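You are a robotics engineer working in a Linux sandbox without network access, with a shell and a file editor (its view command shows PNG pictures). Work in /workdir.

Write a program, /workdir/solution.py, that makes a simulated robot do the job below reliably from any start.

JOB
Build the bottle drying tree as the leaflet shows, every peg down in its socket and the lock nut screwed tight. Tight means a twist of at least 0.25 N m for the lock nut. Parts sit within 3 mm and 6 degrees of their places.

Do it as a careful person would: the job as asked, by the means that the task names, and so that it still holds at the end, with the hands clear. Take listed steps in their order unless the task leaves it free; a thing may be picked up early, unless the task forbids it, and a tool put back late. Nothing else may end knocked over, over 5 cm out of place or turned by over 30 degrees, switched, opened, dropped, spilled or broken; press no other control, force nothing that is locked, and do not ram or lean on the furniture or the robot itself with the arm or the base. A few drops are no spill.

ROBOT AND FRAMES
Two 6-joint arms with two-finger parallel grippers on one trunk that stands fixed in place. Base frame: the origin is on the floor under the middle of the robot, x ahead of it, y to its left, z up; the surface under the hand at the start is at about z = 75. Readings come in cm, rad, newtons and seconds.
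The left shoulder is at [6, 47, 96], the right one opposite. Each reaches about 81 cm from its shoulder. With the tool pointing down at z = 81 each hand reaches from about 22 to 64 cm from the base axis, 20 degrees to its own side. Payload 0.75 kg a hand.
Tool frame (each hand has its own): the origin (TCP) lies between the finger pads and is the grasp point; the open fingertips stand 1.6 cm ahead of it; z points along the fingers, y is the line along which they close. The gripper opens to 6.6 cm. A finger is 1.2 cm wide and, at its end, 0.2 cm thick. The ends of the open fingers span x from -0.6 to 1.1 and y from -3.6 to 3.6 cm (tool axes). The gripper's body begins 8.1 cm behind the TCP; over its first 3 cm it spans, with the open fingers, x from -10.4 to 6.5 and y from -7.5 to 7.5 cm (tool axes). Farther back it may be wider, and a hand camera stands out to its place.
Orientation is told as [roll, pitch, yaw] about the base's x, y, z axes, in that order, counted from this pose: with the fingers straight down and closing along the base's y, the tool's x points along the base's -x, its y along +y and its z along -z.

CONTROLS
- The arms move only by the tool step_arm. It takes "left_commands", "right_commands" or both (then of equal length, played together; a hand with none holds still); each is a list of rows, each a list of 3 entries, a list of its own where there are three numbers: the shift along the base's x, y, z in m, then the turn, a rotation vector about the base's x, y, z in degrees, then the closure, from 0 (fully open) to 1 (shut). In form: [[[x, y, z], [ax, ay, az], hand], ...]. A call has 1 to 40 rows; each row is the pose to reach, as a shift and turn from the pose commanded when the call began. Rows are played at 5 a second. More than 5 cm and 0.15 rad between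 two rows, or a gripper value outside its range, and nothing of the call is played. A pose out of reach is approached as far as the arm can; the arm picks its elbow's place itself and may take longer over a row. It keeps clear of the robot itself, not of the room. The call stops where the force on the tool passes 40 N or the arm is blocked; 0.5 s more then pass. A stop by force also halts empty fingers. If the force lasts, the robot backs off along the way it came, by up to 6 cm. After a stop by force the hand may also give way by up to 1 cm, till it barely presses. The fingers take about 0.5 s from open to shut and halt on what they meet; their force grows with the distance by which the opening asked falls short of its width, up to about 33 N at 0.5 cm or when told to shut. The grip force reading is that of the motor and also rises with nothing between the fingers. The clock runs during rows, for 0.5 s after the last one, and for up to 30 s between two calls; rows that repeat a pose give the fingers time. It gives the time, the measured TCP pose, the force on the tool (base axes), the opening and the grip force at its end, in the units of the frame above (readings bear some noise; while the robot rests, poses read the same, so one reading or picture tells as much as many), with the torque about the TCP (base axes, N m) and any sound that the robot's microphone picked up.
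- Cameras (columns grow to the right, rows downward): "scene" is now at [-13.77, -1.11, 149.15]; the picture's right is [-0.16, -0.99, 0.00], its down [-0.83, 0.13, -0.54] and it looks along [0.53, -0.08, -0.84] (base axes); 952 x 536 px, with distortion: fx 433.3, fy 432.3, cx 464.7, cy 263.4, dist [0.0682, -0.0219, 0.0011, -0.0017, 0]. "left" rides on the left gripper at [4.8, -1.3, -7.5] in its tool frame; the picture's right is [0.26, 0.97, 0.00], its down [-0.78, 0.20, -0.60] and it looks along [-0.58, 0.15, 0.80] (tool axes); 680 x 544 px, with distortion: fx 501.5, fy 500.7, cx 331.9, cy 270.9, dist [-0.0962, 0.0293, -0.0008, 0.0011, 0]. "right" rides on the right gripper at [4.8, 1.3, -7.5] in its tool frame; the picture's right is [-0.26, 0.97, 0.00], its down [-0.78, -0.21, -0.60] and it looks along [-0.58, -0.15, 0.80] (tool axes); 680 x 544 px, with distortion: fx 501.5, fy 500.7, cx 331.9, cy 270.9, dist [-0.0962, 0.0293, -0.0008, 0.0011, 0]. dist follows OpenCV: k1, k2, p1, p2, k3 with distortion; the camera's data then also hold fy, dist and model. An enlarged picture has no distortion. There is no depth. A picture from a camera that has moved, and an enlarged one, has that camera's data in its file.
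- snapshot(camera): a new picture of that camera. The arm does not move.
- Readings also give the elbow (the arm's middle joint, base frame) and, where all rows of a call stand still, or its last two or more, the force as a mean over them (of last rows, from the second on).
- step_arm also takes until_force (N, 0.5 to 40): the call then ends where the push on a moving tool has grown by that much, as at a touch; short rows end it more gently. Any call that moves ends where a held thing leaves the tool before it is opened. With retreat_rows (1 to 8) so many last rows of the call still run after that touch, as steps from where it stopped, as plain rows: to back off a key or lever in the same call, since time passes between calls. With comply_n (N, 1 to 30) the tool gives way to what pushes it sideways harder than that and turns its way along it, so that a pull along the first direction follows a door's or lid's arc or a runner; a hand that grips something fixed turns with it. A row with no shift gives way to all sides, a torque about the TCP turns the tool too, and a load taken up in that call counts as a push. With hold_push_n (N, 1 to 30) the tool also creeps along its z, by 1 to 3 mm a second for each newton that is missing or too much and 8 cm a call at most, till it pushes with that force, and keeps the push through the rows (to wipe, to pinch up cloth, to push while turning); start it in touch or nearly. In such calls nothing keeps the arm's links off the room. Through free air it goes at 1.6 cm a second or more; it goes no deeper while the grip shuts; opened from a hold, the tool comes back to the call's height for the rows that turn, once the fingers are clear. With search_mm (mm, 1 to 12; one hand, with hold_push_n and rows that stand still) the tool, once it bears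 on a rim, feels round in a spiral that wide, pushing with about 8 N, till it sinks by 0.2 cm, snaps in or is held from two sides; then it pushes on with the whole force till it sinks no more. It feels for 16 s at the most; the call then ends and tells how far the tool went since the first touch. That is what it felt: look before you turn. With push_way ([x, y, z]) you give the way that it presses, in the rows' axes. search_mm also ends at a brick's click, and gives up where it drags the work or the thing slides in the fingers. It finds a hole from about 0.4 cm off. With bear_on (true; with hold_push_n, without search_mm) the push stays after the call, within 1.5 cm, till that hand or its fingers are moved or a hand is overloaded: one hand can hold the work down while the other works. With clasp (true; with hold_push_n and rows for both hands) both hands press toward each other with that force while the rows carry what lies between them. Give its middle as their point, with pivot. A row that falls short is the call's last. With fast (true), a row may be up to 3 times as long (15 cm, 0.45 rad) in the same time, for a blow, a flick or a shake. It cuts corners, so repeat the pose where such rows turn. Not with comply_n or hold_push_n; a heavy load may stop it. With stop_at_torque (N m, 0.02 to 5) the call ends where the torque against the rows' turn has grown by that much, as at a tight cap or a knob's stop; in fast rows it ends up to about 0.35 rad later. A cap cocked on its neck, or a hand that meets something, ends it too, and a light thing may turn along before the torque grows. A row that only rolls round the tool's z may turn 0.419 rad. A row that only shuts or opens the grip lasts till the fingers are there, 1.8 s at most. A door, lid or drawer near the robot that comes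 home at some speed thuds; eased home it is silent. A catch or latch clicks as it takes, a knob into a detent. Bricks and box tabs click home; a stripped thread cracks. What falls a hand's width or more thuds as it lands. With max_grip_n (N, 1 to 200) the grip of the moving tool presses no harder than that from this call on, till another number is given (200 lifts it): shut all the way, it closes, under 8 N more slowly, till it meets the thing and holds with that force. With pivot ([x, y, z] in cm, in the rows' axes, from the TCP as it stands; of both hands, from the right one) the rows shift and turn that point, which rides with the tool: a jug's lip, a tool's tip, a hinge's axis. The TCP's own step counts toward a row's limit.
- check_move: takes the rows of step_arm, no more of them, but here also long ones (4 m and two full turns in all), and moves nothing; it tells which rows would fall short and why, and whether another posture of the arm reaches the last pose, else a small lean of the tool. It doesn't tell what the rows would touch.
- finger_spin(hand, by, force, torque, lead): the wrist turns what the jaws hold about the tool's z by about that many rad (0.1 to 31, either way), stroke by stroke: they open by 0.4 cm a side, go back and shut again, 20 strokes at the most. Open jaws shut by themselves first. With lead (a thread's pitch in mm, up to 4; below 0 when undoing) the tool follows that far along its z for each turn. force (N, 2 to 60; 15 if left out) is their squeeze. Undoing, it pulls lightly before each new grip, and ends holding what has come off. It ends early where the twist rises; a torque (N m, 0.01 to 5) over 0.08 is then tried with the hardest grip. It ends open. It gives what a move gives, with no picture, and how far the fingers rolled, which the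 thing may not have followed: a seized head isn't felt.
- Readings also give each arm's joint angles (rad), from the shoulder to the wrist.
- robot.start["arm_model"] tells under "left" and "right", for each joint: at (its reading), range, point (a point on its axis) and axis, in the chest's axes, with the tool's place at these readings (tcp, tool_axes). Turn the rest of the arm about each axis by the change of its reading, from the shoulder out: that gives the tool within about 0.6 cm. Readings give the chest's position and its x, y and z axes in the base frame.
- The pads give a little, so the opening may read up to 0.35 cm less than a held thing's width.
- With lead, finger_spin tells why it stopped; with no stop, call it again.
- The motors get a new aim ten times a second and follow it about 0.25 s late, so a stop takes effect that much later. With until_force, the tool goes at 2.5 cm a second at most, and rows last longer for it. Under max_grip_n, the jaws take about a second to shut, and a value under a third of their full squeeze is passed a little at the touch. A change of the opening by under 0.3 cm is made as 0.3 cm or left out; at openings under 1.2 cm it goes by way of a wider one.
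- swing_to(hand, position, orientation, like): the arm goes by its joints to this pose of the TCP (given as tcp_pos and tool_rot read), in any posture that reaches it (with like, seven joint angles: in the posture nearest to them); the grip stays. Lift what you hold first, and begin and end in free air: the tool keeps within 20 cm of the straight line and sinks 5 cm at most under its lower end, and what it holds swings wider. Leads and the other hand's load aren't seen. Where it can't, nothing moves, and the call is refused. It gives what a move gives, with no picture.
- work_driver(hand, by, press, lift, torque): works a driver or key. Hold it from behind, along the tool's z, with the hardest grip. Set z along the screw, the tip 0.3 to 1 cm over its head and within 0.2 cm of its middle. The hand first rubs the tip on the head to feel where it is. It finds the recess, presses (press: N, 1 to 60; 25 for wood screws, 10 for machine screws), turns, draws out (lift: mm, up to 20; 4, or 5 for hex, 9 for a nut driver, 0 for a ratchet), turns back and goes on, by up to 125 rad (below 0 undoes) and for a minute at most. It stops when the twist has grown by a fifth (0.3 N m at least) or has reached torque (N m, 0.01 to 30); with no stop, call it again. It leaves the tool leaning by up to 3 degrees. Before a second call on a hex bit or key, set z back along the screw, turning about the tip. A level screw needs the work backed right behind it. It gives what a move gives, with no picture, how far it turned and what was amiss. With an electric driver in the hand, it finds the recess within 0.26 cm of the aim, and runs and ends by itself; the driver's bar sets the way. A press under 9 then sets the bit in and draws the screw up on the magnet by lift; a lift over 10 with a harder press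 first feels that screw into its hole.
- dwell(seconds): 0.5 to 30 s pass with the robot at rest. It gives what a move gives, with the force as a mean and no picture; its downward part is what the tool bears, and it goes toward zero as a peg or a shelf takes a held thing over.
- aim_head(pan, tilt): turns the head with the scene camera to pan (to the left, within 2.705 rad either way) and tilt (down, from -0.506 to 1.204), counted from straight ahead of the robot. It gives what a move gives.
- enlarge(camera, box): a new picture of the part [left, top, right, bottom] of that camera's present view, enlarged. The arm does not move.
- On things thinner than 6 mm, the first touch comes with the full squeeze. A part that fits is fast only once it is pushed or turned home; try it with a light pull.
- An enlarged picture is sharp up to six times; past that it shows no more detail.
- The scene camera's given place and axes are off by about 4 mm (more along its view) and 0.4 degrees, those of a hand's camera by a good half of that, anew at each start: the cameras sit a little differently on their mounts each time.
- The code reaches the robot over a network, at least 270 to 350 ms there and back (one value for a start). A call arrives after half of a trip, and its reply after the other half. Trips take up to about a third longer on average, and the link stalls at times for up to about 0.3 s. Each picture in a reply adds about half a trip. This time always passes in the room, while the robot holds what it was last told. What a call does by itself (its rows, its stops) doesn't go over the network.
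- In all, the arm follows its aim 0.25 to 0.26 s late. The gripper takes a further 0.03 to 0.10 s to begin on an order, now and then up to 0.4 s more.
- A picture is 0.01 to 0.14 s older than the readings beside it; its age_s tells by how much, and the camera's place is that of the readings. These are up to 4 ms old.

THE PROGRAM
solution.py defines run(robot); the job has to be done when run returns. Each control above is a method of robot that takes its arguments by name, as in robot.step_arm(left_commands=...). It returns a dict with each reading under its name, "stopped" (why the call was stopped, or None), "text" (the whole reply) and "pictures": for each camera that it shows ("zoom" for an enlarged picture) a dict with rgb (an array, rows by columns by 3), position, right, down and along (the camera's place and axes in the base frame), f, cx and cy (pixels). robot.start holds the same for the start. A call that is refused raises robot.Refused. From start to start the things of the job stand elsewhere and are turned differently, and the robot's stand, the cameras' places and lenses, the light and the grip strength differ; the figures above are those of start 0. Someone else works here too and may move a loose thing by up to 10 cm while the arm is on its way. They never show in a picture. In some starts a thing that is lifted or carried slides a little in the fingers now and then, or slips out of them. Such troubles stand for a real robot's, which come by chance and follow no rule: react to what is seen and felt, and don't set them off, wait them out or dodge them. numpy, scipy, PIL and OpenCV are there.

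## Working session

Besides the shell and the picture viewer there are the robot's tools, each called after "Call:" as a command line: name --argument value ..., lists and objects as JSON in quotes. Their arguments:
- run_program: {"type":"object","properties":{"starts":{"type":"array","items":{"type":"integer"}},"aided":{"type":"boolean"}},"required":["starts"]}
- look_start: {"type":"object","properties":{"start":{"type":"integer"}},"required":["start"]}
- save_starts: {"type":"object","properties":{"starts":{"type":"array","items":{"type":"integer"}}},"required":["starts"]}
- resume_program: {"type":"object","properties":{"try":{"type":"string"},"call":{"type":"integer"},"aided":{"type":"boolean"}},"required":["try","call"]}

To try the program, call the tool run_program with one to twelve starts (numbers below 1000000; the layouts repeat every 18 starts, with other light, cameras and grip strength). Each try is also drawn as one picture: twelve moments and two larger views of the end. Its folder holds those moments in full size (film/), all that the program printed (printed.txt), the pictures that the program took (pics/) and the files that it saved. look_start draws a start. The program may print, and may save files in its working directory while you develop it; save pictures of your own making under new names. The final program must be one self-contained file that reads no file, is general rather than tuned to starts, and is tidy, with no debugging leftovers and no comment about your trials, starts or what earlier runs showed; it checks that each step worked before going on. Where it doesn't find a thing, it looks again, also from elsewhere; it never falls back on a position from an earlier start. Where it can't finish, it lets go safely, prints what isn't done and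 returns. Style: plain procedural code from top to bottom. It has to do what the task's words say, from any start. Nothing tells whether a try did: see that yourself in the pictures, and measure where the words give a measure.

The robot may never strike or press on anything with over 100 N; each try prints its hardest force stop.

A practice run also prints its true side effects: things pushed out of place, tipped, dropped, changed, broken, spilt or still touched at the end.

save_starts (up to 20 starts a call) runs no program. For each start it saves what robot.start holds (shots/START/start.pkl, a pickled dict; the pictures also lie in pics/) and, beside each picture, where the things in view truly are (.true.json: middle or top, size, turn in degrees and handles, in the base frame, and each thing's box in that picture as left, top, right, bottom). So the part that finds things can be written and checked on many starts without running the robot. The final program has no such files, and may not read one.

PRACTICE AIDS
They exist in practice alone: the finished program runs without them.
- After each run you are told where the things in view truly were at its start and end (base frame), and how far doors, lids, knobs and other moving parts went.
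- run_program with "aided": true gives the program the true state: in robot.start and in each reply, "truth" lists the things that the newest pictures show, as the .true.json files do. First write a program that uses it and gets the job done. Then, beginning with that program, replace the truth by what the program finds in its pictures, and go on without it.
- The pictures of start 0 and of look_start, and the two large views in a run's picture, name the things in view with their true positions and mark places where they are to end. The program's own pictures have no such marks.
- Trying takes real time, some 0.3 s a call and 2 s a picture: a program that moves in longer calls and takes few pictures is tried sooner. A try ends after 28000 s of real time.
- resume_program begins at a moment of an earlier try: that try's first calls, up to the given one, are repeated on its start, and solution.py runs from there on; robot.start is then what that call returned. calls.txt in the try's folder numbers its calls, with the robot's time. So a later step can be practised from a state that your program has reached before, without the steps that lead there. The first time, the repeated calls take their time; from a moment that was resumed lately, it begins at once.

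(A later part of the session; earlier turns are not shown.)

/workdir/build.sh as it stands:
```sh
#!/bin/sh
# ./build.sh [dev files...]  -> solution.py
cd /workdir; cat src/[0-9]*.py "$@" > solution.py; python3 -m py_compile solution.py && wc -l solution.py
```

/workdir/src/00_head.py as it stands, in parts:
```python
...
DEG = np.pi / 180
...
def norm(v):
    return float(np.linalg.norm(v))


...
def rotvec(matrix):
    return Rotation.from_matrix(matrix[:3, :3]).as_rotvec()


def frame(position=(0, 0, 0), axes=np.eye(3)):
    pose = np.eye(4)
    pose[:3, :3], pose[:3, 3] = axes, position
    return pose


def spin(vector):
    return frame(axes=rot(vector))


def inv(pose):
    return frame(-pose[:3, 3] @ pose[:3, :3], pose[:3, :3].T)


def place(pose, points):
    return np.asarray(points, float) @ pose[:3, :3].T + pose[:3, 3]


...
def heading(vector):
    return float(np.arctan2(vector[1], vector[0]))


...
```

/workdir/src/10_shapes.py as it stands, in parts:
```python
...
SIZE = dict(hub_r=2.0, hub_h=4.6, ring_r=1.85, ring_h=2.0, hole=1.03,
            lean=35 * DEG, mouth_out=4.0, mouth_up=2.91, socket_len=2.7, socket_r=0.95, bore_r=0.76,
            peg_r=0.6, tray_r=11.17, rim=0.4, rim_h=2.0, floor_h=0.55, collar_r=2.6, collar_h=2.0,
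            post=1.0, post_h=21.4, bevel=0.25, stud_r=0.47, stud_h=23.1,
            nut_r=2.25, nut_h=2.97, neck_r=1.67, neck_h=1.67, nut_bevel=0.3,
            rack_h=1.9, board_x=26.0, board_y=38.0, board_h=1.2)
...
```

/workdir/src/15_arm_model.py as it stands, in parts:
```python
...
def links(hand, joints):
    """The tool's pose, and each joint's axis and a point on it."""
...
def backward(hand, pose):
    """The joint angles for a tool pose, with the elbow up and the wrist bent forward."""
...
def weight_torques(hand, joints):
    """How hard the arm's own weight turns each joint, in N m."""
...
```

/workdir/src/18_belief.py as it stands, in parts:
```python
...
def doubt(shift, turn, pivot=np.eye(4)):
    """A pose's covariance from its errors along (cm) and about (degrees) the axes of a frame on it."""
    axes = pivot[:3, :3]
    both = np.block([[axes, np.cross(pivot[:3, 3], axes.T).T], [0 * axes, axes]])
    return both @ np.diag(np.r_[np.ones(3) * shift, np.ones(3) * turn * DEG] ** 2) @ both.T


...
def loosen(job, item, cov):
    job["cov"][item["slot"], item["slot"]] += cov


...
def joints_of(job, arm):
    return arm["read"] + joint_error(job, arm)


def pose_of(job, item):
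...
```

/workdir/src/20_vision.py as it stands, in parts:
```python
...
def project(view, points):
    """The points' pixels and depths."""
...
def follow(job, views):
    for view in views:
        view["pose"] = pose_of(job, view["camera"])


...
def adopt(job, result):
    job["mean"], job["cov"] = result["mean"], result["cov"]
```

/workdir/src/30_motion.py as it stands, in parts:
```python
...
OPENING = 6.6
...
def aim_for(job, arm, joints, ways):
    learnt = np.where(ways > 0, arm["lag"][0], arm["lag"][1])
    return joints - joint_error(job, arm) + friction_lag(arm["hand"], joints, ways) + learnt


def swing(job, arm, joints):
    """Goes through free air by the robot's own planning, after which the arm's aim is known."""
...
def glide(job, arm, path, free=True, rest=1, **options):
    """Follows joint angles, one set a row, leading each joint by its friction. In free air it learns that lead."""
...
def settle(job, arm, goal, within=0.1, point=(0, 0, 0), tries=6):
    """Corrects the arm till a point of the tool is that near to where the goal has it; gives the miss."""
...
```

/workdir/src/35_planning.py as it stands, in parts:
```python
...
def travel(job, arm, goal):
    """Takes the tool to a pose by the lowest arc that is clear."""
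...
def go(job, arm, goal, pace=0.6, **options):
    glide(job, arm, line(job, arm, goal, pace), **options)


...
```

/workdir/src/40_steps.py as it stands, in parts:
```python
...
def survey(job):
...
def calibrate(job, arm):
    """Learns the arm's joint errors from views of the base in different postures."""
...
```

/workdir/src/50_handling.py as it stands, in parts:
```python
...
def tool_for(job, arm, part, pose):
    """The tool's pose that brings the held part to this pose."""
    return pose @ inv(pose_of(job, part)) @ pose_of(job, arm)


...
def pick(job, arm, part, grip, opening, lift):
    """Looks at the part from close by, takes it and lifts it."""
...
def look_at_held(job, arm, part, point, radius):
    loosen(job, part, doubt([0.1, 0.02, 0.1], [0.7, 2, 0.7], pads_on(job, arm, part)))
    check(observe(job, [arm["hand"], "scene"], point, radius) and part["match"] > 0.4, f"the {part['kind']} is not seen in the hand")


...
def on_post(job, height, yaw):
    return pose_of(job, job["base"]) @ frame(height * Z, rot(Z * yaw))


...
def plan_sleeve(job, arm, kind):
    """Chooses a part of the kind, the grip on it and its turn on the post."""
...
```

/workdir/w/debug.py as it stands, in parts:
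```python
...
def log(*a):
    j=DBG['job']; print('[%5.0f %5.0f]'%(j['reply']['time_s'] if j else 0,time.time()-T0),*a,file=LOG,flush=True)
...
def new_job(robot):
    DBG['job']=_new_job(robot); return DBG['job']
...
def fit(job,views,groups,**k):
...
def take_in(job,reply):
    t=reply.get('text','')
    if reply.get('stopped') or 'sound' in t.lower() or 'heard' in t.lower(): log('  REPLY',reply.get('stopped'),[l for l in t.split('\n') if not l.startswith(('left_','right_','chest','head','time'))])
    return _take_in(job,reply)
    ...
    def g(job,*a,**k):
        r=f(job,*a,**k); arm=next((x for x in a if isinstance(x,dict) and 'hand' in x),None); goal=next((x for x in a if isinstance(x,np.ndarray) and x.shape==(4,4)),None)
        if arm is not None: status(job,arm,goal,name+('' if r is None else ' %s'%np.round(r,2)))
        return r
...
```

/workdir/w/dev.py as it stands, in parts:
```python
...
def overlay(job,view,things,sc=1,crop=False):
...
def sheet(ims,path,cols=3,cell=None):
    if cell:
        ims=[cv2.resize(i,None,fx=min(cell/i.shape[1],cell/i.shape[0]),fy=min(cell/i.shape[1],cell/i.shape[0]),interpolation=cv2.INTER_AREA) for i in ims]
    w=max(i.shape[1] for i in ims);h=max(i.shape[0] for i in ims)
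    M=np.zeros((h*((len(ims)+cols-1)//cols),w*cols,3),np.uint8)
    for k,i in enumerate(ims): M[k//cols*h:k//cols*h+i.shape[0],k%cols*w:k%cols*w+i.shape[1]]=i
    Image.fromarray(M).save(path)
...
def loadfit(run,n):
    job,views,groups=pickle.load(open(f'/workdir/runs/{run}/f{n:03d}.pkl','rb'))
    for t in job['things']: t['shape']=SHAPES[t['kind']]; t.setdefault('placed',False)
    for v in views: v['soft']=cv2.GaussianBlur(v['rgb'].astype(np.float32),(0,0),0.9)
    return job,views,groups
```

```bash
cd /workdir && for s in 1 2; do cut -c1-230 runs/010_start$s/log.txt | tail -13; echo; done
```

```text
[   71    77] set_grip right tcp [ 44.93 -24.42  77.98]  F [-5.4, -8.8, 5.9] M [0.2, 0.11, 0.24] w 3.61 lead [  1  -1 -12  -1   5  -3] ++-++-
[   74    80] go right tcp [ 44.79 -24.48  80.92] miss [-0.14 -0.06 -0.07] [-0.14  0.29  0.03] F [2.9, 2.7, -8.1] M [0.22, 0.18, 0.22] w 3.7 lead [  0 -39  -2  -1   8  -2] +-+++-
[   82    88] travel right tcp [ 47.63  -5.13 102.68] miss [ 0.28 -0.01  0.1 ] [ 0.11 -0.26 -0.13] F [-14.3, -8.5, -2.0] M [0.06, -0.06, -0.13] w 3.61 lead [-1 -8 -7  8 -5 -6] -+-+--
[   82    93] fit 8 surprise 10.1 cam 0.17,0.29 0.23,0.10 | base 0.86/1757 d0.10,0.0 red 0.81/588 d0.10,0.0 ring 0.83/1492 d0.15,1.8
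[   85    95] go right tcp [ 47.34  -5.11 101.82] miss [ 0.05 -0.06  0.19] [ 0.26 -0.26 -0.12] F [-3.3, -2.5, 1.2] M [0.06, 0.06, 0.03] w 3.61 lead [  4  -2 -12  -3   6   5] ++--++
[   93   102] settle 0.07 right tcp [ 47.23  -5.08 101.66] miss [-0.06 -0.03  0.03] [-0.03 -0.03  0.07] F [-7.3, -6.9, -0.3] M [0.02, 0.15, 0.12] w 3.61 lead [  3  -5 -10   2   1   3] ++--++
[   95   105] go right tcp [ 47.19  -5.02 100.2 ] miss [-0.1   0.03  0.17] [-0.24 -0.33  0.35] F [2.7, 0.8, 5.2] M [-0.16, 0.22, 0.28] w 3.61 lead [  1  -2   0  16  -4 -10] ++++--
[   96   106] settle 0.06 right tcp [ 47.34  -5.09 100.02] miss [ 0.05 -0.04 -0.01] [ 0.27 -0.16  0.2 ] F [2.2, 1.7, 5.9] M [-0.15, 0.17, 0.23] w 3.61 lead [-1 -4 -3  3 -4  4] -+++--
[   96   110] fit 9 surprise 2.7 cam 0.07,0.12 0.02,0.01 | base 0.91/1719 red 0.80/588 ring 0.80/1545
[   96   110] settle 0.08 right tcp [47.35 -5.12 99.94] miss [ 0.05 -0.05  0.02] [ 0.17 -0.23 -0.1 ] F [2.2, 1.7, 5.9] M [-0.15, 0.17, 0.23] w 3.61 lead [-1 -4 -3  3 -4  4] -+++--
[  100   113] go right tcp [47.38 -5.06 99.25] miss [0.08 0.01 0.63] [ 0.49 -0.27 -0.24] F [-3.3, -2.9, 7.1] M [0.01, -0.06, 0.0] w 3.61 lead [-2  4  2  4 -4 -8] -+++--
[  102   117] go right tcp [47.35 -5.   99.19] miss [0.05 0.07 1.17] [ 1.12 -0.38 -0.32] F [-2.9, -2.5, 10.9] M [-0.07, 0.07, -0.01] w 3.61 lead [-1 12  2 -4 -5 -7] -+++--
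[  102   117] TROUBLE the ring does not go over the post

[   66    75] set_grip right tcp [ 52.23 -30.29  78.24]  F [-8.0, -0.2, 7.0] M [-0.39, -0.03, -0.15] w 3.63 lead [ 2 -4 -6  1  1 -3] ++-+--
[   68    78] go right tcp [ 52.35 -30.25  81.18] miss [ 0.13  0.04 -0.06] [-0.11  0.18  0.02] F [12.6, 2.1, -10.4] M [-0.21, -0.13, -0.25] w 3.63 lead [  1 -47   6   6   6  -4] +-+-++
[   73    82] travel right tcp [ 57.26  -5.84 102.81] miss [ 0.   -0.08 -0.07] [-0.22  0.2  -0.11] F [-17.9, -10.3, -2.3] M [-0.12, 0.06, 0.12] w 3.63 lead [  3  -3 -17   6  -5  -1] ++---+
[   73    86] fit 8 surprise 4.3 cam 0.13,0.08 0.13,0.03 | base 0.72/1577 long 0.80/152 ring 0.79/1438 d0.15,1.2
[   76    88] go right tcp [ 57.31  -5.67 102.03] miss [0.06 0.05 0.18] [ 0.42 -0.08 -0.01] F [-11.8, -6.6, -0.1] M [0.01, -0.03, -0.13] w 3.63 lead [  4  -4 -14  -4   1   3] ++--+-
[   80    92] settle 0.09 right tcp [ 57.29  -5.64 101.82] miss [ 0.04  0.07 -0.04] [-0.03  0.01  0.07] F [9.9, 6.4, -4.6] M [0.13, -0.18, -0.16] w 3.63 lead [  2 -55   0   3  -6   0] +-++--
[   82    94] go right tcp [ 57.24  -5.68 100.22] miss [-0.01  0.03 -0.04] [-0.05 -0.1   0.01] F [2.5, 1.7, 5.8] M [-0.18, 0.23, 0.26] w 3.63 lead [ 2 -4 -3  3 -3  1] ++++--
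[   82    94] settle 0.05 right tcp [ 57.24  -5.68 100.22] miss [-0.01  0.03 -0.04] [-0.05 -0.1   0.01] F [2.5, 1.7, 5.8] M [-0.18, 0.23, 0.26] w 3.63 lead [ 2 -4 -3  3 -3  1] ++++--
[   82    98] fit 9 surprise 4.1 cam 0.05,0.08 0.04,0.00 | base 0.83/1537 long 0.83/183 long 0.73/208 long 0.73/228 ring 0.78/1501
[   88   104] settle 0.06 right tcp [ 57.29  -5.62 100.11] miss [ 0.01  0.04 -0.03] [-0.    0.   -0.03] F [-4.2, -3.5, 2.3] M [0.04, -0.05, -0.06] w 3.63 lead [ 3 -9  1  6 -3 -1] ++++--
[   91   107] go right tcp [57.35 -5.62 99.43] miss [0.08 0.05 0.59] [ 0.7   0.09 -0.19] F [8.4, 1.4, 11.5] M [-0.21, 0.33, 0.29] w 3.63 lead [ 5 -5  9 -1 -9 -8] ++++--
[   93   111] go right tcp [57.37 -5.61 99.42] miss [0.09 0.05 1.18] [ 1.19 -0.29 -0.15] F [7.3, 0.4, 12.9] M [-0.19, 0.4, 0.36] w 3.63 lead [  6   2  11  -7 -10  -4] ++++--
[   93   111] TROUBLE the ring does not go over the post
```

```bash
cd /workdir && export OMP_NUM_THREADS=1 && cat > w/zf.py <<'EOF'
# zf.py run:n:kind[:z] ... : refit, zoom on the held (or nearest placed/any) thing of that kind in every view, raw|overlay
exec(open('w/dev.py').read())
ims=[]; R=int(os.environ.get('R',380)); W=float(os.environ.get('W',4))
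for a in sys.argv[1:]:
    run,n,kind,*z=a.split(':'); job,views,groups=loadfit(run,int(n)); T=[t for g in groups for t in g]
    if not os.environ.get('PRE'): adopt(job,fit(job,views,groups))
    follow(job,views)
    c=[t for t in T if t['kind']==kind]; t=([t for t in c if 'hand' in t['parent']] or [min(c,key=lambda t:norm(pose_of(job,t)[:3,3]-views[0]['pose'][:3,3]-12*views[0]['pose'][:3,2]))])[0]
    P=pose_of(job,t); print(a,P[:3,3],'yaw %.1f'%(heading(P[:3,0])/DEG),'tilt',P[:2,2]/DEG,'match %.2f'%t.get('match',0),'base',pose_of(job,job['base'])[:3,3],'yaw %.1f'%(heading(pose_of(job,job['base'])[:3,0])/DEG))
    for v in views:
        uv,d=project(v,place(P,Z*float(z[0] if z else 1))); sc=R/2/(W*v['focal'][0]/d[0])
        raw=cv2.resize(v['rgb'],None,fx=sc,fy=sc,interpolation=cv2.INTER_CUBIC); g=dict(v); g['rgb']=(255*(v['rgb']/255.)**0.6).astype(np.uint8); raw=(255*(raw/255.)**0.6).astype(np.uint8)
        ims+=[cv2.getRectSubPix(i,(R,R),tuple(map(float,uv[0]*sc))) for i in (raw,overlay(job,g,T,sc))]
sheet(ims,'w/a.png',int(os.environ.get('COLS',4)))
EOF
python3 w/zf.py 010_start2:7:ring 010_start1:7:ring 010_start2:9:ring 010_start1:9:ring
```

```text
010_start2:7:ring [ 52.17 -29.8   76.29] yaw 6.6 tilt [ 0.03 -0.16] match 0.81 base [57.45 -5.37 76.33] yaw -0.8
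010_start1:7:ring [ 45.53 -24.65  76.07] yaw 71.6 tilt [ 0.33 -0.4 ] match 0.92 base [47.41 -4.47 76.08] yaw 0.4
010_start2:9:ring [57.41 -5.3  98.24] yaw -1.4 tilt [-0.12  0.17] match 0.78 base [57.46 -5.28 76.34] yaw -0.6
010_start1:9:ring [47.47 -4.43 98.  ] yaw -179.6 tilt [-0.18 -0.2 ] match 0.80 base [47.39 -4.38 76.08] yaw 0.5
```

View /workdir/w/a.png

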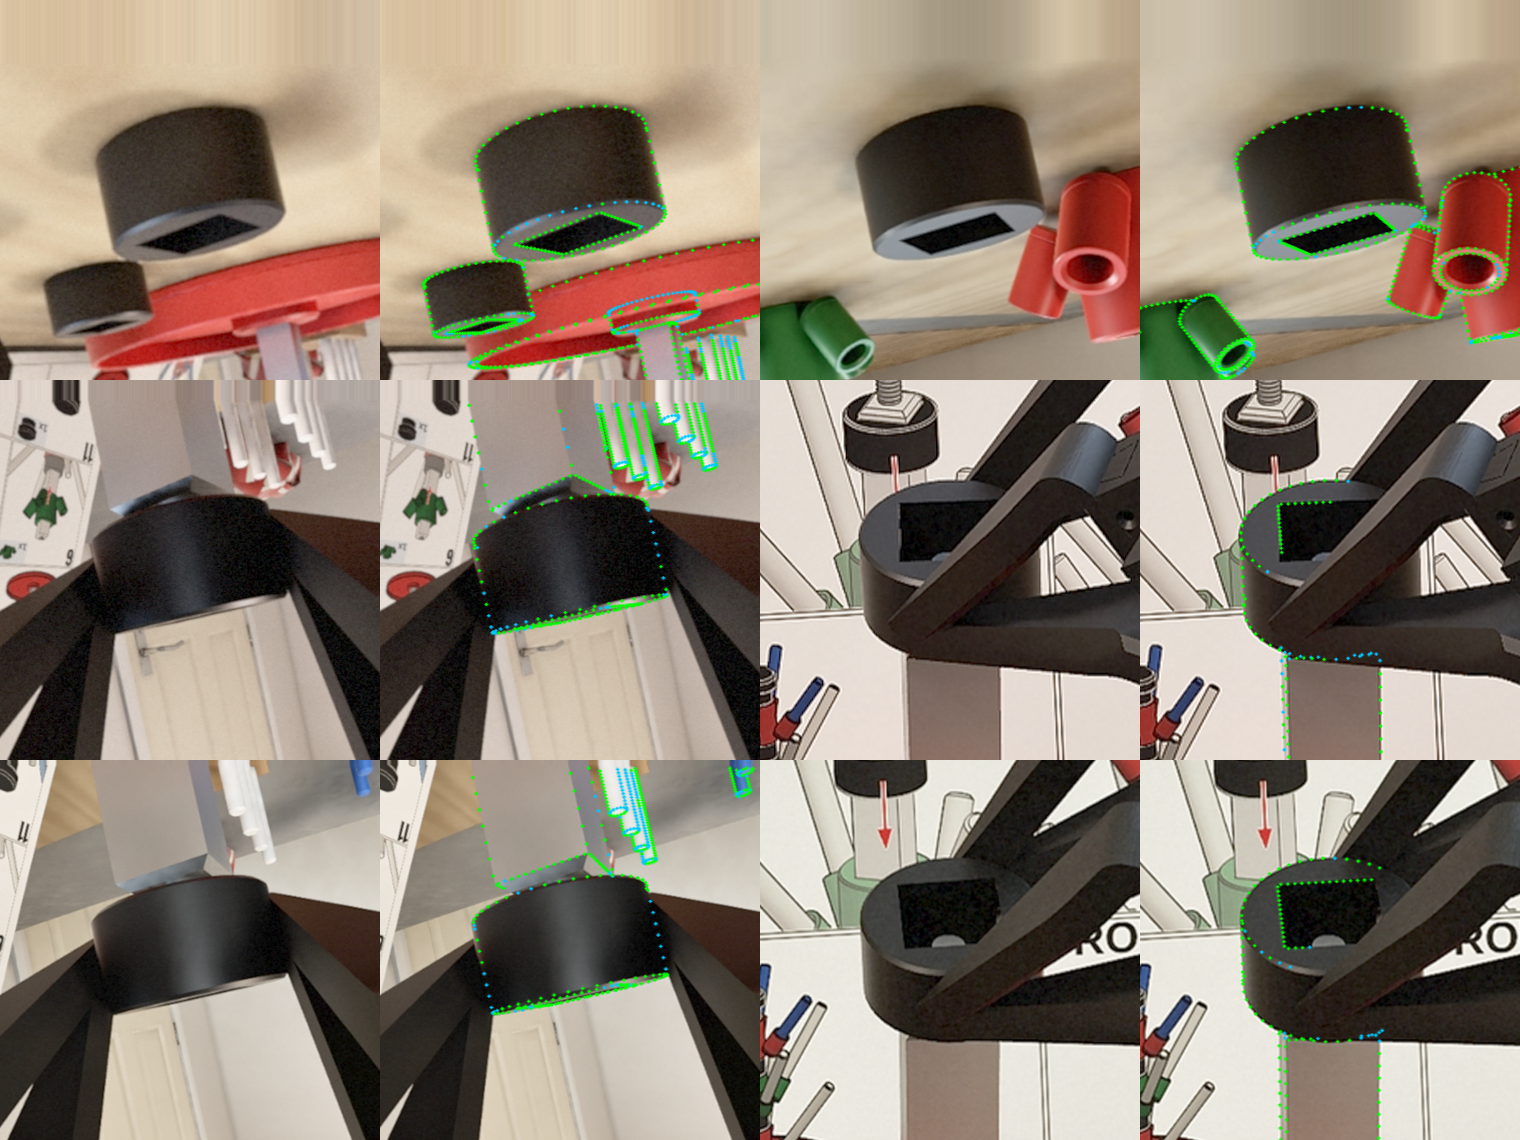

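```bash
cd /workdir && export OMP_NUM_THREADS=1 && cat > w/mot.py <<'EOF'
exec(open('w/dev.py').read())
D=np.vstack([np.loadtxt(f) for r in sys.argv[1:] for f in glob.glob(f'runs/{r}_start*/motion.txt')])
rows=[]
for d in D:
    h='right' if d[1]>0 else 'left'; aim,read,ways,F,M=d[3:9],d[9:15],d[15:21],d[21:24],d[24:27]
    tool,w,p=links(h,read); tau=np.cross(w,(tool[:3,3]-p)/100)@F+w@M
    rows.append((aim-read,tau,weight_torques(h,read),ways,d[2]))
L,T,G,W,S=(np.array(x) for x in zip(*rows)); k=S==0
for j in range(6):
    A=np.c_[T[k,j],G[k,j],np.ones(k.sum())]; c=np.linalg.lstsq(A,L[k,j]*1000,rcond=None)[0]; r=L[k,j]*1000-A@c
    print(j,'lead = %.2f*tau + %.2f*g + %.2f  res %.2f'%(*c,r.std()),' tau+ %.2f(%.2f) tau- %.2f(%.2f)'%(T[k&(W[:,j]>0),j].mean(),T[k&(W[:,j]>0),j].std(),T[k&(W[:,j]<0),j].mean(),T[k&(W[:,j]<0),j].std()),'lead+ %.1f(%.1f) lead- %.1f(%.1f)'%tuple(f(L[k&(W[:,j]*s>0),j]*1000) for s in(1,-1) for f in (np.mean,np.std)))
EOF
python3 w/mot.py 010; wc -l runs/010*/motion.txt
```

```text
0 lead = 0.32*tau + 0.00*g + 0.70  res 2.77  tau+ -0.30(1.36) tau- -0.27(1.12) lead+ 2.4(1.4) lead- -2.4(2.0)
1 lead = -4.67*tau + -0.35*g + -15.28  res 15.14  tau+ -1.29(2.45) tau- 1.24(1.48) lead+ -3.2(4.0) lead- -40.7(10.8)
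2 lead = -1.60*tau + 0.40*g + -6.66  res 3.92  tau+ -2.80(1.58) tau- 3.39(1.65) lead+ 0.1(3.8) lead- -11.6(3.4)
3 lead = -1.88*tau + -8.64*g + 0.49  res 4.72  tau+ 0.21(0.49) tau- -0.01(0.46) lead+ 3.9(5.0) lead- -0.3(5.5)
4 lead = -0.32*tau + -7.53*g + -0.41  res 3.69  tau+ 0.37(2.39) tau- 0.08(2.31) lead+ 1.8(4.1) lead- -2.7(3.8)
5 lead = 46.66*tau + -0.00*g + -1.12  res 4.74  tau+ 0.02(0.03) tau- -0.01(0.04) lead+ 2.0(4.6) lead- -3.0(4.3)
   26 runs/010_start1/motion.txt
   25 runs/010_start2/motion.txt
   51 total
```

```bash
cd /workdir && export OMP_NUM_THREADS=1 && cat > w/e7.py <<'EOF'
def rel(job,part,yaw):
    d=inv(on_post(job,SIZE['post_h'],yaw))@pose_of(job,part); return np.r_[place(spin(Z*yaw),d[:3,3]),rotvec(d)/DEG]
def run(robot):
    S=int(os.getcwd().split('start')[-1])
    job=new_job(robot); survey(job); arm=job['arms']['right']; base=job['base']; rng=np.random.default_rng(S)
    try:
        calibrate(job,arm); kind='ring' if S in(1,4,2) else 'red'
        part, grip, yaw = plan_sleeve(job, arm, kind)
        pick(job, arm, part, grip, OPENING, 3)
        travel(job, arm, tool_for(job, arm, part, on_post(job, SIZE["stud_h"] + 1.5, yaw)))
        top = place(pose_of(job, base), SIZE["stud_h"] * Z); pt=lambda: (inv(pose_of(job,arm))@pose_of(job,part))[:3,3]
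        look_at_held(job, arm, part, top, 7)
        for trial in range(14):
            a=rng.uniform(0,7); off=frame(rng.choice([0,.06,.12,.18])*np.array([np.cos(a),np.sin(a),0]))
            at=lambda h,dy=0: tool_for(job,arm,part,off@on_post(job,SIZE['post_h']+h,yaw+dy))
            go(job,arm,at(1.2),0.4,free=False); go(job,arm,at(.6),.2)
            loosen(job, base, doubt([0.2, 0.2, 0.01], [0.05, 0.05, 2])); look_at_held(job, arm, part, top, 7)
            settle(job,arm,at(.55),.08,pt(),3); r0=rel(job,part,yaw)
            goal=at(-.7); go(job,arm,goal,.15,free=False); r1=rel(job,part,yaw)
            log('TRY',trial,'off',off[:2,3],'before',r0,'after',r1,'IN' if r1[2]<-.2 else 'STUCK',job['reply']['right_force'])
            if r1[2]>-.2:
                if S==4:
                    r=take_in(job,robot.step_arm(right_commands=[[[0,0,0],[0,0,0],1.0]]*2,hold_push_n=4,search_mm=3,push_way=[0,0,-1])); log('  SEARCH',rel(job,part,yaw),r['text'].split('\n')[:2],r['text'].split('\n')[-2:])
                    arm['aim']=aim_for(job,arm,joints_of(job,arm),arm['ways']); go(job,arm,at(3),.5,free=False); swing(job,arm,backward('right',at(4))); go(job,arm,at(2),.5)
                    continue
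                for rad,dy in ((.15,2),(.3,3),(.45,4)):
                    t=np.arange(1,13)*np.pi/4; mid=pose_of(job,part)[:3,3]
                    path=[backward('right',frame(rad*np.array([np.cos(u),np.sin(u),0]))@at(-.7,dy*DEG*np.sin(1.5*u))) for u in t]+[backward('right',goal)]
                    glide(job,arm,path,free=False); r1=rel(job,part,yaw); log('  WIGGLE',rad,r1,'IN' if r1[2]<-.2 else 'STUCK',job['reply']['right_force'])
                    if r1[2]<-.2: break
    except Trouble as e: log('TROUBLE',e); print(e)
EOF
./build.sh w/debug.py w/e7.py
```

```text
1454 solution.py
```

Call:
run_program --starts '[1,4,2,5]'

```text
start 1: the program ran to its end; ended at 246 s after 131 calls; force stops 0; side effects: bt spacer2 is still touched; picture: runs/011_start1/film.png
truly, at the start (base frame, cm): spacer ring middle [31.1, -12.2, 77.2], turned -19.0 degrees; peg hub middle [54.0, -24.8, 78.5], turned -90.0 degrees; long peg middle [49.0, 29.2, 81.9], turned -90.0 degrees; long peg middle [49.0, 24.8, 81.9], turned -90.0 degrees; long peg middle [49.0, 20.4, 81.9], turned -90.0 degrees; long peg middle [49.0, 16.0, 81.9], turned -90.0 degrees; spacer ring middle [45.5, -25.6, 77.2], turned -110.0 degrees; peg hub middle [52.8, -40.6, 78.5], turned -134.0 degrees; long peg middle [54.5, 29.2, 81.9], turned -90.0 degrees; long peg middle [54.5, 24.8, 81.9], turned -90.0 degrees; long peg middle [54.5, 20.4, 81.9], turned -90.0 degrees; long peg middle [54.5, 16.0, 81.9], turned -90.0 degrees; spacer ring middle [30.2, -31.5, 77.2], turned 123.0 degrees; peg hub middle [36.7, -42.2, 78.5], turned 93.0 degrees; short peg middle [39.5, 29.2, 80.2], turned -90.0 degrees; short peg middle [39.5, 24.8, 80.2], turned -90.0 degrees
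truly, at the end (base frame, cm): spacer ring middle [31.1, -12.2, 77.2], turned -19.0 degrees; peg hub middle [54.0, -24.8, 78.5], turned -90.0 degrees; long peg middle [49.0, 29.2, 81.9], turned -90.0 degrees; long peg middle [49.0, 24.8, 81.9], turned -90.0 degrees; long peg middle [49.0, 20.4, 81.9], turned -90.0 degrees; long peg middle [49.0, 16.0, 81.9], turned -90.0 degrees; spacer ring middle [47.5, -5.1, 98.2], turned 3.0 degrees; peg hub middle [52.8, -40.6, 78.5], turned -134.0 degrees; long peg middle [54.5, 29.2, 81.9], turned -90.0 degrees; long peg middle [54.5, 24.8, 81.9], turned -90.0 degrees; long peg middle [54.5, 20.4, 81.9], turned -90.0 degrees; long peg middle [54.5, 16.0, 81.9], turned -90.0 degrees; spacer ring middle [30.2, -31.5, 77.2], turned 123.0 degrees; peg hub middle [36.7, -42.2, 78.5], turned 93.0 degrees; short peg middle [39.5, 29.2, 80.2], turned -90.0 degrees; short peg middle [39.5, 24.8, 80.2], turned -90.0 degrees

start 4: the program ran to its end; ended at 300 s after 127 calls; force stops 0; side effects: bt spacer1 is still touched; bt spacer1 does not stay where it was left; picture: runs/011_start4/film.png
truly, at the start (base frame, cm): spacer ring middle [52.1, -42.7, 77.2], turned -14.0 degrees; peg hub middle [54.0, -24.8, 78.5], turned -90.0 degrees; long peg middle [49.0, 29.2, 81.9], turned -90.0 degrees; long peg middle [49.0, 24.8, 81.9], turned -90.0 degrees; long peg middle [49.0, 20.4, 81.9], turned -90.0 degrees; long peg middle [49.0, 16.0, 81.9], turned -90.0 degrees; spacer ring middle [28.6, -32.1, 77.2], turned 63.0 degrees; peg hub middle [41.2, -31.5, 78.5], turned 174.0 degrees; long peg middle [54.5, 29.2, 81.9], turned -90.0 degrees; long peg middle [54.5, 24.8, 81.9], turned -90.0 degrees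; long peg middle [54.5, 20.4, 81.9], turned -90.0 degrees; long peg middle [54.5, 16.0, 81.9], turned -90.0 degrees; spacer ring middle [45.6, -41.5, 77.2], turned 40.0 degrees; peg hub middle [35.0, -43.0, 78.5], turned -16.0 degrees; short peg middle [39.5, 29.2, 80.2], turned -90.0 degrees; short peg middle [39.5, 24.8, 80.2], turned -90.0 degrees
truly, at the end (base frame, cm): spacer ring middle [47.9, -5.2, 99.1], turned -90.0 degrees; long peg middle [49.0, 29.2, 81.9], turned -90.0 degrees; long peg middle [49.0, 24.8, 81.9], turned -90.0 degrees; long peg middle [49.0, 20.4, 81.9], turned -90.0 degrees; long peg middle [49.0, 16.0, 81.9], turned -90.0 degrees; spacer ring middle [28.6, -32.1, 77.2], turned 63.0 degrees; peg hub middle [41.2, -31.5, 78.5], turned 174.0 degrees; long peg middle [54.5, 29.2, 81.9], turned -90.0 degrees; long peg middle [54.5, 24.8, 81.9], turned -90.0 degrees; long peg middle [54.5, 20.4, 81.9], turned -90.0 degrees; long peg middle [54.5, 16.0, 81.9], turned -90.0 degrees; spacer ring middle [45.6, -41.5, 77.2], turned 40.0 degrees; peg hub middle [35.0, -43.0, 78.5], turned -17.0 degrees; short peg middle [39.5, 29.2, 80.2], turned -90.0 degrees; short peg middle [39.5, 24.8, 80.2], turned -90.0 degrees; short peg middle [39.5, 20.4, 80.2], turned -90.0 degrees
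the ring is not seen in the hand

start 2: the program ran to its end; ended at 222 s after 129 calls; force stops 0; side effects: bt spacer1 is still touched; picture: runs/011_start2/film.png
truly, at the start (base frame, cm): spacer ring middle [52.2, -29.7, 77.2], turned 97.0 degrees; peg hub middle [71.0, -41.2, 78.5], turned -6.0 degrees; long peg middle [59.0, 29.2, 81.9], turned -90.0 degrees; long peg middle [59.0, 24.8, 81.9], turned -90.0 degrees; long peg middle [59.0, 20.4, 81.9], turned -90.0 degrees; long peg middle [59.0, 16.0, 81.9], turned -90.0 degrees; spacer ring middle [59.5, -21.8, 77.2], turned 98.0 degrees; peg hub middle [58.0, -46.8, 77.3], turned -5.0 degrees; long peg middle [64.5, 29.2, 81.9], turned -90.0 degrees; long peg middle [64.5, 24.8, 81.9], turned -90.0 degrees; long peg middle [64.5, 20.4, 81.9], turned -90.0 degrees; long peg middle [64.5, 16.0, 81.9], turned -90.0 degrees; spacer ring middle [60.6, -33.1, 77.2], turned -1.0 degrees; peg hub middle [43.5, -42.2, 78.5], turned 48.0 degrees; short peg middle [49.5, 29.2, 80.2], turned -90.0 degrees; short peg middle [49.5, 24.8, 80.2], turned -90.0 degrees
truly, at the end (base frame, cm): spacer ring middle [57.4, -5.4, 98.2], turned 88.0 degrees; peg hub middle [71.0, -41.2, 78.5], turned -6.0 degrees; long peg middle [59.0, 29.2, 81.9], turned -90.0 degrees; long peg middle [59.0, 24.8, 81.9], turned -90.0 degrees; long peg middle [59.0, 20.4, 81.9], turned -90.0 degrees; long peg middle [59.0, 16.0, 81.9], turned -90.0 degrees; spacer ring middle [59.5, -21.8, 77.2], turned 98.0 degrees; peg hub middle [58.0, -46.8, 77.3], turned -5.0 degrees; long peg middle [64.5, 29.2, 81.9], turned -90.0 degrees; long peg middle [64.5, 24.8, 81.9], turned -90.0 degrees; long peg middle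 [64.5, 20.4, 81.9], turned -90.0 degrees; long peg middle [64.5, 16.0, 81.9], turned -90.0 degrees; spacer ring middle [60.6, -33.1, 77.2], turned -1.0 degrees; peg hub middle [43.5, -42.2, 78.5], turned 48.0 degrees; short peg middle [49.5, 29.2, 80.2], turned -90.0 degrees; short peg middle [49.5, 24.8, 80.2], turned -90.0 degrees

start 5: the program crashed; ended at 9 s after 7 calls; force stops 0; side effects: none; picture: runs/011_start5/film.png
truly, at the start (base frame, cm): spacer ring middle [29.6, -38.3, 77.2], turned 30.0 degrees; peg hub middle [52.5, -30.4, 78.5], turned -24.0 degrees; long peg middle [49.0, 29.2, 81.9], turned -90.0 degrees; long peg middle [49.0, 24.8, 81.9], turned -90.0 degrees; long peg middle [49.0, 20.4, 81.9], turned -90.0 degrees; long peg middle [49.0, 16.0, 81.9], turned -90.0 degrees; spacer ring middle [29.0, -31.5, 77.2], turned -106.0 degrees; peg hub middle [49.2, -45.8, 77.8], turned 170.0 degrees; long peg middle [54.5, 29.2, 81.9], turned -90.0 degrees; long peg middle [54.5, 24.8, 81.9], turned -90.0 degrees; long peg middle [54.5, 20.4, 81.9], turned -90.0 degrees; long peg middle [54.5, 16.0, 81.9], turned -90.0 degrees; spacer ring middle [29.6, -21.0, 77.2], turned 46.0 degrees; peg hub middle [39.0, -35.8, 78.5], turned -90.0 degrees; short peg middle [39.5, 29.2, 80.2], turned -90.0 degrees; short peg middle [39.5, 24.8, 80.2], turned -90.0 degrees
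truly, at the end (base frame, cm): spacer ring middle [29.6, -38.3, 77.2], turned 30.0 degrees; peg hub middle [52.5, -30.4, 78.5], turned -24.0 degrees; long peg middle [49.0, 29.2, 81.9], turned -90.0 degrees; long peg middle [49.0, 24.8, 81.9], turned -90.0 degrees; long peg middle [49.0, 20.4, 81.9], turned -90.0 degrees; long peg middle [49.0, 16.0, 81.9], turned -90.0 degrees; spacer ring middle [29.0, -31.5, 77.2], turned -106.0 degrees; peg hub middle [49.2, -45.8, 77.8], turned 170.0 degrees; long peg middle [54.5, 29.2, 81.9], turned -90.0 degrees; long peg middle [54.5, 24.8, 81.9], turned -90.0 degrees; long peg middle [54.5, 20.4, 81.9], turned -90.0 degrees; long peg middle [54.5, 16.0, 81.9], turned -90.0 degrees; spacer ring middle [29.6, -21.0, 77.2], turned 46.0 degrees; peg hub middle [39.0, -35.8, 78.5], turned -90.0 degrees; short peg middle [39.5, 29.2, 80.2], turned -90.0 degrees; short peg middle [39.5, 24.8, 80.2], turned -90.0 degrees
Traceback (most recent call last):
  File "solution.py", line 1428, in run
    job=new_job(robot); survey(job); arm=job['arms']['right']; base=job['base']; rng=np.random.default_rng(S)
                        ~~~~~~^^^^^
  File "solution.py", line 1103, in survey
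    raise Trouble("not found: " + ", ".join(part["kind"] for part in missing))
<run_path>.Trouble: not found: ring
```

```bash
cd /workdir && for s in 1 2 4; do grep -E 'TRY|WIGGLE|SEARCH|TROUBLE|REPLY' runs/011_start$s/log.txt | cut -c14-420 | sed 's/  */ /g'; echo; done
```

```text
 TRY 0 off [-0.16 -0.08] before [-0.2 -0.09 0.56 0.16 -0.05 -0.43] after [-0.07 -0.04 -0.26 -0.65 0.21 -0.17] IN [4.4, 3.8, 6.7]
 TRY 1 off [0.1 0.15] before [-0.03 0.32 0.52 0.04 -0.05 0.18] after [ 0.13 0.43 0.16 -1.24 0.02 -0.17] STUCK [10.1, 6.7, 12.6]
 WIGGLE 0.15 [ 0.01 0.11 -0.7 -0.21 -0.41 0.08] IN [16.0, 9.3, -2.3]
 TRY 2 off [0. 0.] before [ 0.04 0.04 0.53 0.01 -0.04 0.11] after [-0.05 -0.02 -0.68 -0.06 -0.17 -0.13] IN [3.8, 2.2, 5.1]
 TRY 3 off [-0.06 0.01] before [-0.06 0.02 0.58 0.07 -0.16 0.02] after [ 0.07 0.12 -0.15 -1.09 -0.07 -0.22] STUCK [6.9, 0.8, 11.1]
 WIGGLE 0.15 [-0.03 -0. -0.49 -0.51 -0.12 -0.15] IN [16.9, 10.6, -2.8]
 TRY 4 off [ 0.05 -0.03] before [ 0.03 0.01 0.56 -0.41 0.1 0.12] after [ 0.08 0.11 -0.11 -0.88 -0.06 -0.02] STUCK [3.1, 1.4, 8.4]
 WIGGLE 0.15 [ 0.01 -0.01 -0.61 0.11 0.05 0.26] IN [7.7, 5.6, -4.8]
 TRY 5 off [-0.05 -0.04] before [-0.06 -0.02 0.48 -0.15 -0.07 0.22] after [-0.03 -0.03 -0.51 -0.18 -0.1 0.12] IN [3.2, 1.9, 4.5]
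 TRY 6 off [0.18 0.03] before [ 0.35 0.1 0.8 -0.5 0.52 -0.1 ] after [ 0.07 0.13 -0.1 -0.93 -0.25 -0.35] STUCK [7.0, 2.9, 9.6]
 WIGGLE 0.15 [ 0.01 0.04 -0.67 -0.35 -0.31 0.04] IN [16.6, 10.7, -1.7]
 TRY 7 off [-0.15 -0.11] before [-0.06 -0.17 0.54 0.31 0.29 -0.06] after [-0.1 -0.1 -0.12 -0.53 0.12 -0.33] STUCK [-2.6, -1.3, 5.4]
 WIGGLE 0.15 [-0.07 -0.04 -0.42 -0.7 -0.27 -0.32] IN [19.6, 13.4, -1.7]
 TRY 8 off [-0.04 0.04] before [-0.04 -0.04 0.75 -0.03 -0.33 -0.1 ] after [-0.01 0.02 -0.57 -0.13 -0.24 -0.17] IN [2.4, -0.5, 5.7]
 TRY 9 off [-0.09 0.15] before [-0.1 0.16 0.52 0.12 0.22 0.15] after [ 0.06 0.12 -0.13 -0.49 0.19 -0.27] STUCK [4.4, 0.5, 10.1]
 WIGGLE 0.15 [ 0.06 0.06 -0.78 -0.06 0.1 -0.26] IN [16.4, 9.6, -1.6]
 TRY 10 off [-0.18 -0.01] before [-0.21 -0.04 0.66 -0.04 -0.2 -0.12] after [-0.01 0.02 -0.57 -0.17 0.07 -0.23] IN [-0.2, -0.1, 5.1]
 TRY 11 off [-0. 0.] before [0. 0.02 0.54 0.07 0.27 0.01] after [ 0.06 0.09 -0.18 -0.85 0. -0.41] STUCK [6.1, 2.2, 11.0]
 WIGGLE 0.15 [-0. 0.03 -0.58 -0.32 -0.2 0.02] IN [15.1, 8.8, -1.7]
 TRY 12 off [0.02 0.12] before [0.08 0.13 0.53 0.01 0.16 0.03] after [ 0.16 0.16 -0.09 -0.81 -0.03 -0.12] STUCK [4.3, -0.9, 13.1]
 WIGGLE 0.15 [ 0.17 0.17 -0.07 -0.76 -0.13 -0.37] STUCK [15.7, 7.6, 1.1]
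 WIGGLE 0.3 [ 0.02 0.13 -0.41 -0.28 -0.37 -0.13] IN [14.7, 7.6, -0.3]
 TRY 13 off [ 0.03 -0.05] before [ 0.03 -0. 0.54 0.18 0.17 0.18] after [ 0.06 0.05 -0.16 -0.71 -0.2 -0.04] STUCK [3.6, 0.5, 10.5]
 WIGGLE 0.15 [-0.04 -0. -0.54 -0.24 -0.24 -0.04] IN [17.1, 11.3, -2.4]

 TRY 0 off [-0. 0.] before [ 0.02 -0.08 0.56 -0.25 -0.27 -0.11] after [ 0.06 -0.04 -0.59 -0.06 -0.1 -0.07] IN [5.0, 1.8, 4.9]
 TRY 1 off [ 0.05 -0.03] before [ 0.01 0.02 0.67 0.06 -0.11 0.07] after [ 0.01 -0.05 -0.36 0.34 -0.22 0.17] IN [4.5, 3.8, 6.2]
 TRY 2 off [0.05 0.04] before [ 0.07 -0.03 0.68 0.07 -0.34 0.05] after [ 0.13 -0.06 -0.24 0.2 -0.13 -0.3 ] IN [2.8, 0.9, 6.8]
 TRY 3 off [ 0.05 -0.11] before [ 0.03 -0.18 0.48 -0.2 -0.06 0.2 ] after [ 0.12 -0.08 -0.26 0.34 -0.11 0.05] IN [3.3, 1.4, 6.3]
 TRY 4 off [0.05 0.17] before [0.03 0.21 0.57 0.12 0.05 0.01] after [ 0.26 0.06 -0.12 0.62 -0.31 -0.29] STUCK [6.7, 0.1, 10.0]
 WIGGLE 0.15 [ 0.08 0.13 -0.64 -0.31 -0.22 0.36] IN [19.3, 8.9, -2.1]
 TRY 5 off [-0. 0.] before [-0.02 0.02 0.69 0.12 -0.04 -0.2 ] after [ 0.07 0.02 -0.6 0.17 0.03 -0. ] IN [2.1, 0.4, 5.8]
 TRY 6 off [-0.01 -0.06] before [ 0.05 -0.02 0.52 0.01 -0.18 0.16] after [ 0.03 -0.01 -0.55 0.41 -0.07 -0.16] IN [3.5, 2.3, 5.4]
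 TRY 7 off [0.06 0.1 ] before [ 0.09 0.13 0.58 0.05 -0.05 0.01] after [ 0.15 0.04 -0.26 0.49 -0.04 -0.16] IN [3.7, -0.6, 8.2]
 TRY 8 off [-0.12 0.01] before [-0.11 -0.04 0.65 0.09 -0.02 0.04] after [ 0.03 -0.04 -0.48 0.21 -0.37 -0.35] IN [5.6, 1.9, 5.9]
 TRY 9 off [-0.12 0.02] before [-0.1 0.06 0.5 -0.09 0.2 -0.11] after [ 0.04 0.1 -0.15 0.88 -0.25 -0.35] STUCK [5.6, 1.8, 9.2]
 WIGGLE 0.15 [ 0.04 0.03 -0.51 0.31 -0.35 0.02] IN [22.8, 9.5, -1.7]
 TRY 10 off [-0.05 -0.17] before [-0.03 -0.19 0.55 0.11 0.07 -0.07] after [ 0.01 -0.04 -0.19 0.44 -0.22 -0.02] STUCK [5.0, 1.3, 6.7]
 WIGGLE 0.15 [ 0.05 -0.17 -0.48 0.24 -0.3 -0.05] IN [21.4, 10.2, -0.8]
 TRY 11 off [ 0.01 -0.18] before [-0.03 -0.22 0.46 -0.32 -0.24 0.26] after [ 0.06 -0.05 -0.29 0.43 -0.12 -0.19] IN [4.9, 2.2, 6.8]
 TRY 12 off [-0. 0.] before [-0.04 0.02 0.69 -0.19 -0.03 -0.1 ] after [ 0.06 -0.04 -0.48 0.3 -0.33 -0.12] IN [-0.9, 0.6, 4.8]
 TRY 13 off [-0. 0.] before [-0. -0. 0.48 0.12 0. -0.26] after [ 0.08 0.05 -0.18 0.54 -0.45 -0.17] STUCK [1.7, -0.2, 5.1]
 WIGGLE 0.15 [ 0.06 -0.03 -0.58 0.18 -0.29 0.33] IN [19.3, 9.3, -3.1]

 TRY 0 off [0.17 0.06] before [ 0.19 0.03 0.74 0. -0.14 -0.23] after [ 0.31 0.2 0.28 0.44 -1.27 0.29] STUCK [-0.4, 2.4, 10.4]
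 SEARCH [-0.32 -0.1 -4.66 0.73 -1.29 0.74] ['time_s: 85.8', 'left_tcp_pos: [27.7, 55.75, 108.09]'] ['chest axes: [[1.0, 0.0, 0.0], [0.0, 1.0, -0.0001], [0.0, 0.0001, 1.0]]', 'head pan, tilt: [-0.099, 0.799]']
 TRY 1 off [0.1 0.06] before [ 0.17 0.01 0.69 0.3 -0.01 -0.1 ] after [ 0.19 0.1 0.2 0.29 -0.71 0.28] STUCK [-1.2, 0.4, 10.2]
 REPLY stopped in row 2 (right hand): it sank and bears again, or is held from two sides; the commanded pose is now the measured one ["right joints allow a turn about the tool's z of: [1.396, -4.538]", 'the right tool went since the first touch: [-0.54, -0.05, -1.79]', 'stopped in row 2 (right hand): it sank and bears again, or is held from two sides; the commanded pose is now the measured one']
 SEARCH [-0.36 0.02 -1.53 0.39 -0.32 1.26] ['time_s: 114.1', 'left_tcp_pos: [27.68, 55.75, 108.11]'] ['head pan, tilt: [-0.099, 0.799]', 'stopped in row 2 (right hand): it sank and bears again, or is held from two sides; the commanded pose is now the measured one']
 TRY 2 off [0.05 0.03] before [ 0.07 0.01 0.56 -0.14 -0.1 -0. ] after [ 0.2 0.12 0.19 0.11 -0.79 0.37] STUCK [0.4, 5.2, 10.3]
 SEARCH [-0.41 -0.07 -4.62 0.6 -1.07 0.49] ['time_s: 145.6', 'left_tcp_pos: [27.68, 55.74, 108.13]'] ['chest axes: [[1.0, 0.0, 0.0], [0.0, 1.0, -0.0001], [0.0, 0.0001, 1.0]]', 'head pan, tilt: [-0.099, 0.799]']
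 TRY 3 off [-0.1 0.06] before [-0.07 0.04 0.56 0.07 0.08 -0.13] after [ 0.14 0.05 0.26 0.57 -1.09 0.13] STUCK [-1.3, -1.7, 8.1]
 REPLY stopped in row 2 (right hand): it sank and bears again, or is held from two sides; the commanded pose is now the measured one ["right joints allow a turn about the tool's z of: [1.396, -4.538]", 'the right tool went since the first touch: [-0.41, -0.05, -1.19]', 'stopped in row 2 (right hand): it sank and bears again, or is held from two sides; the commanded pose is now the measured one']
 SEARCH [-0.3 -0.02 -0.92 1.04 -0.82 0.99] ['time_s: 177.9', 'left_tcp_pos: [27.68, 55.74, 108.13]'] ['head pan, tilt: [-0.099, 0.799]', 'stopped in row 2 (right hand): it sank and bears again, or is held from two sides; the commanded pose is now the measured one']
 TRY 4 off [ 0.09 -0.07] before [ 0.06 -0.13 0.63 0.03 -0.02 -0.21] after [ 0.02 0.01 0.16 0.31 -0.66 0.39] STUCK [-4.3, -1.4, 9.6]
 REPLY stopped in row 2 (right hand): it sank and bears again, or is held from two sides; the commanded pose is now the measured one ["right joints allow a turn about the tool's z of: [1.222, -4.712]", 'the right tool went since the first touch: [-0.37, -0.04, -1.7]', 'stopped in row 2 (right hand): it sank and bears again, or is held from two sides; the commanded pose is now the measured one']
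 SEARCH [-0.34 -0.03 -1.52 0.81 -2.03 1.21] ['time_s: 204.7', 'left_tcp_pos: [27.67, 55.74, 108.14]'] ['head pan, tilt: [-0.099, 0.799]', 'stopped in row 2 (right hand): it sank and bears again, or is held from two sides; the commanded pose is now the measured one']
 TRY 5 off [ 0. -0.] before [-0.01 0.04 0.49 0.02 -0.06 -0.01] after [ 0.02 0.13 0.1 0.29 -0.64 0.18] STUCK [-1.4, 0.1, 9.7]
 REPLY stopped in row 2 (right hand): it sank and bears again, or is held from two sides; the commanded pose is now the measured one ["right joints allow a turn about the tool's z of: [1.222, -4.712]", 'the right tool went since the first touch: [-0.3, -0.16, -1.14]', 'stopped in row 2 (right hand): it sank and bears again, or is held from two sides; the commanded pose is now the measured one']
 SEARCH [-0.28 -0.01 -1. 0.53 -0.73 0.47] ['time_s: 227.7', 'left_tcp_pos: [27.67, 55.74, 108.14]'] ['head pan, tilt: [-0.099, 0.799]', 'stopped in row 2 (right hand): it sank and bears again, or is held from two sides; the commanded pose is now the measured one']
 TRY 6 off [-0.05 -0.04] before [-0.07 -0.02 0.47 -0.05 0.09 0.06] after [-0.08 0.07 -0.1 0.51 -0.2 -0.01] STUCK [-0.3, -0.1, 8.4]
 REPLY stopped in row 2 (right hand): it sank and bears again, or is held from two sides; the commanded pose is now the measured one ["right joints allow a turn about the tool's z of: [1.222, -4.712]", 'the right tool went since the first touch: [-0.07, 0.18, -0.73]', 'stopped in row 2 (right hand): it sank and bears again, or is held from two sides; the commanded pose is now the measured one']
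 SEARCH [-0.13 0.21 -0.82 0.25 -0.41 0. ] ['time_s: 250.3', 'left_tcp_pos: [27.67, 55.74, 108.14]'] ['head pan, tilt: [-0.099, 0.799]', 'stopped in row 2 (right hand): it sank and bears again, or is held from two sides; the commanded pose is now the measured one']
 TRY 7 off [-0.18 -0.04] before [-0.21 0.01 0.5 -0.1 0.02 0.05] after [-0.25 0.02 -0.25 0.39 -0.27 0.22] IN [-1.8, 0.5, 6.0]
 TRY 8 off [-0. 0.] before [ 0.06 -0.03 0.59 0.1 -0.08 -0.02] after [ 0.15 -0.01 0.18 0.47 -0.99 0.17] STUCK [-0.2, 3.6, 10.2]
 REPLY stopped in row 2 (right hand): it sank and bears again, or is held from two sides; the commanded pose is now the measured one ["right joints allow a turn about the tool's z of: [1.222, -4.712]", 'the right tool went since the first touch: [-0.01, -0.06, -0.66]', 'stopped in row 2 (right hand): it sank and bears again, or is held from two sides; the commanded pose is now the measured one']
 SEARCH [ 0.13 -0.03 -0.47 0.66 -1.05 2.14] ['time_s: 289.9', 'left_tcp_pos: [27.67, 55.74, 108.14]'] ['head pan, tilt: [-0.099, 0.799]', 'stopped in row 2 (right hand): it sank and bears again, or is held from two sides; the commanded pose is now the measured one']
 TROUBLE the ring is not seen in the hand
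```

```bash
cd /workdir && export OMP_NUM_THREADS=1 && grep -E ' fit |PLAN' runs/011_start4/log.txt | cut -c14-200 | sed -n '4,8p;14,20p'; python3 w/zf.py 011_start4:4:ring 011_start4:4:ring 011_start4:5:ring 011_start4:7:ring 011_start4:15:ring
```

```text
 fit 4 surprise 6.9 cam 0.20,0.37 | base 0.80/1198 d0.29,0.2 ring 0.86/772 d0.54,1.0 ring 0.85/708 d0.37,0.2 green 0.85/434 d0.35,0.2 red 0.85/1003 d0.36,0.2
 fit 5 surprise 4.6 cam 0.17,0.20 0.09,0.02 | base 0.83/1531 long 1.00/190 red 0.41/710 ring 0.80/676 d0.27,2.1
 fit 6 surprise 5.0 cam 0.10,0.11 0.03,0.02 | base 0.89/1443 long 0.98/151 red 0.17/398 ring 0.56/770 d0.10,0.3
 fit 7 surprise 1.5 cam 0.09,0.11 0.01,0.01 | base 0.90/1451 red 0.19/411 ring 0.63/780 d0.12,0.3
 fit 8 surprise 0.9 cam 0.08,0.09 0.01,0.00 | base 0.88/1408 red 0.15/398 ring 0.60/781
 fit 14 surprise 0.5 cam 0.04,0.06 0.00,0.00 | base 0.87/1140 ring 0.54/778
 fit 15 surprise 7.8 cam 0.03,0.04 0.00,0.00 | base 0.87/1198 d0.15,0.9 ring 0.39/869 d0.24,2.6
011_start4:4:ring [ 51.79 -42.66  75.92] yaw 75.0 tilt [0.03 0.5 ] match 0.86 base [47.38 -5.11 75.96] yaw -0.7
011_start4:4:ring [ 51.79 -42.66  75.92] yaw 75.0 tilt [0.03 0.5 ] match 0.86 base [47.38 -5.11 75.96] yaw -0.7
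011_start4:5:ring [ 47.26  -4.99 100.61] yaw -1.0 tilt [-2.13 -0.75] match 0.80 base [47.36 -5.04 75.93] yaw -0.7
011_start4:7:ring [47.44 -4.99 97.84] yaw -0.5 tilt [0.18 0.05] match 0.63 base [47.32 -5.02 75.92] yaw 0.3
011_start4:15:ring [47.24 -4.91 98.05] yaw 1.0 tilt [2.31 0.88] match 0.39 base [47.25 -5.   75.92] yaw 1.8
```

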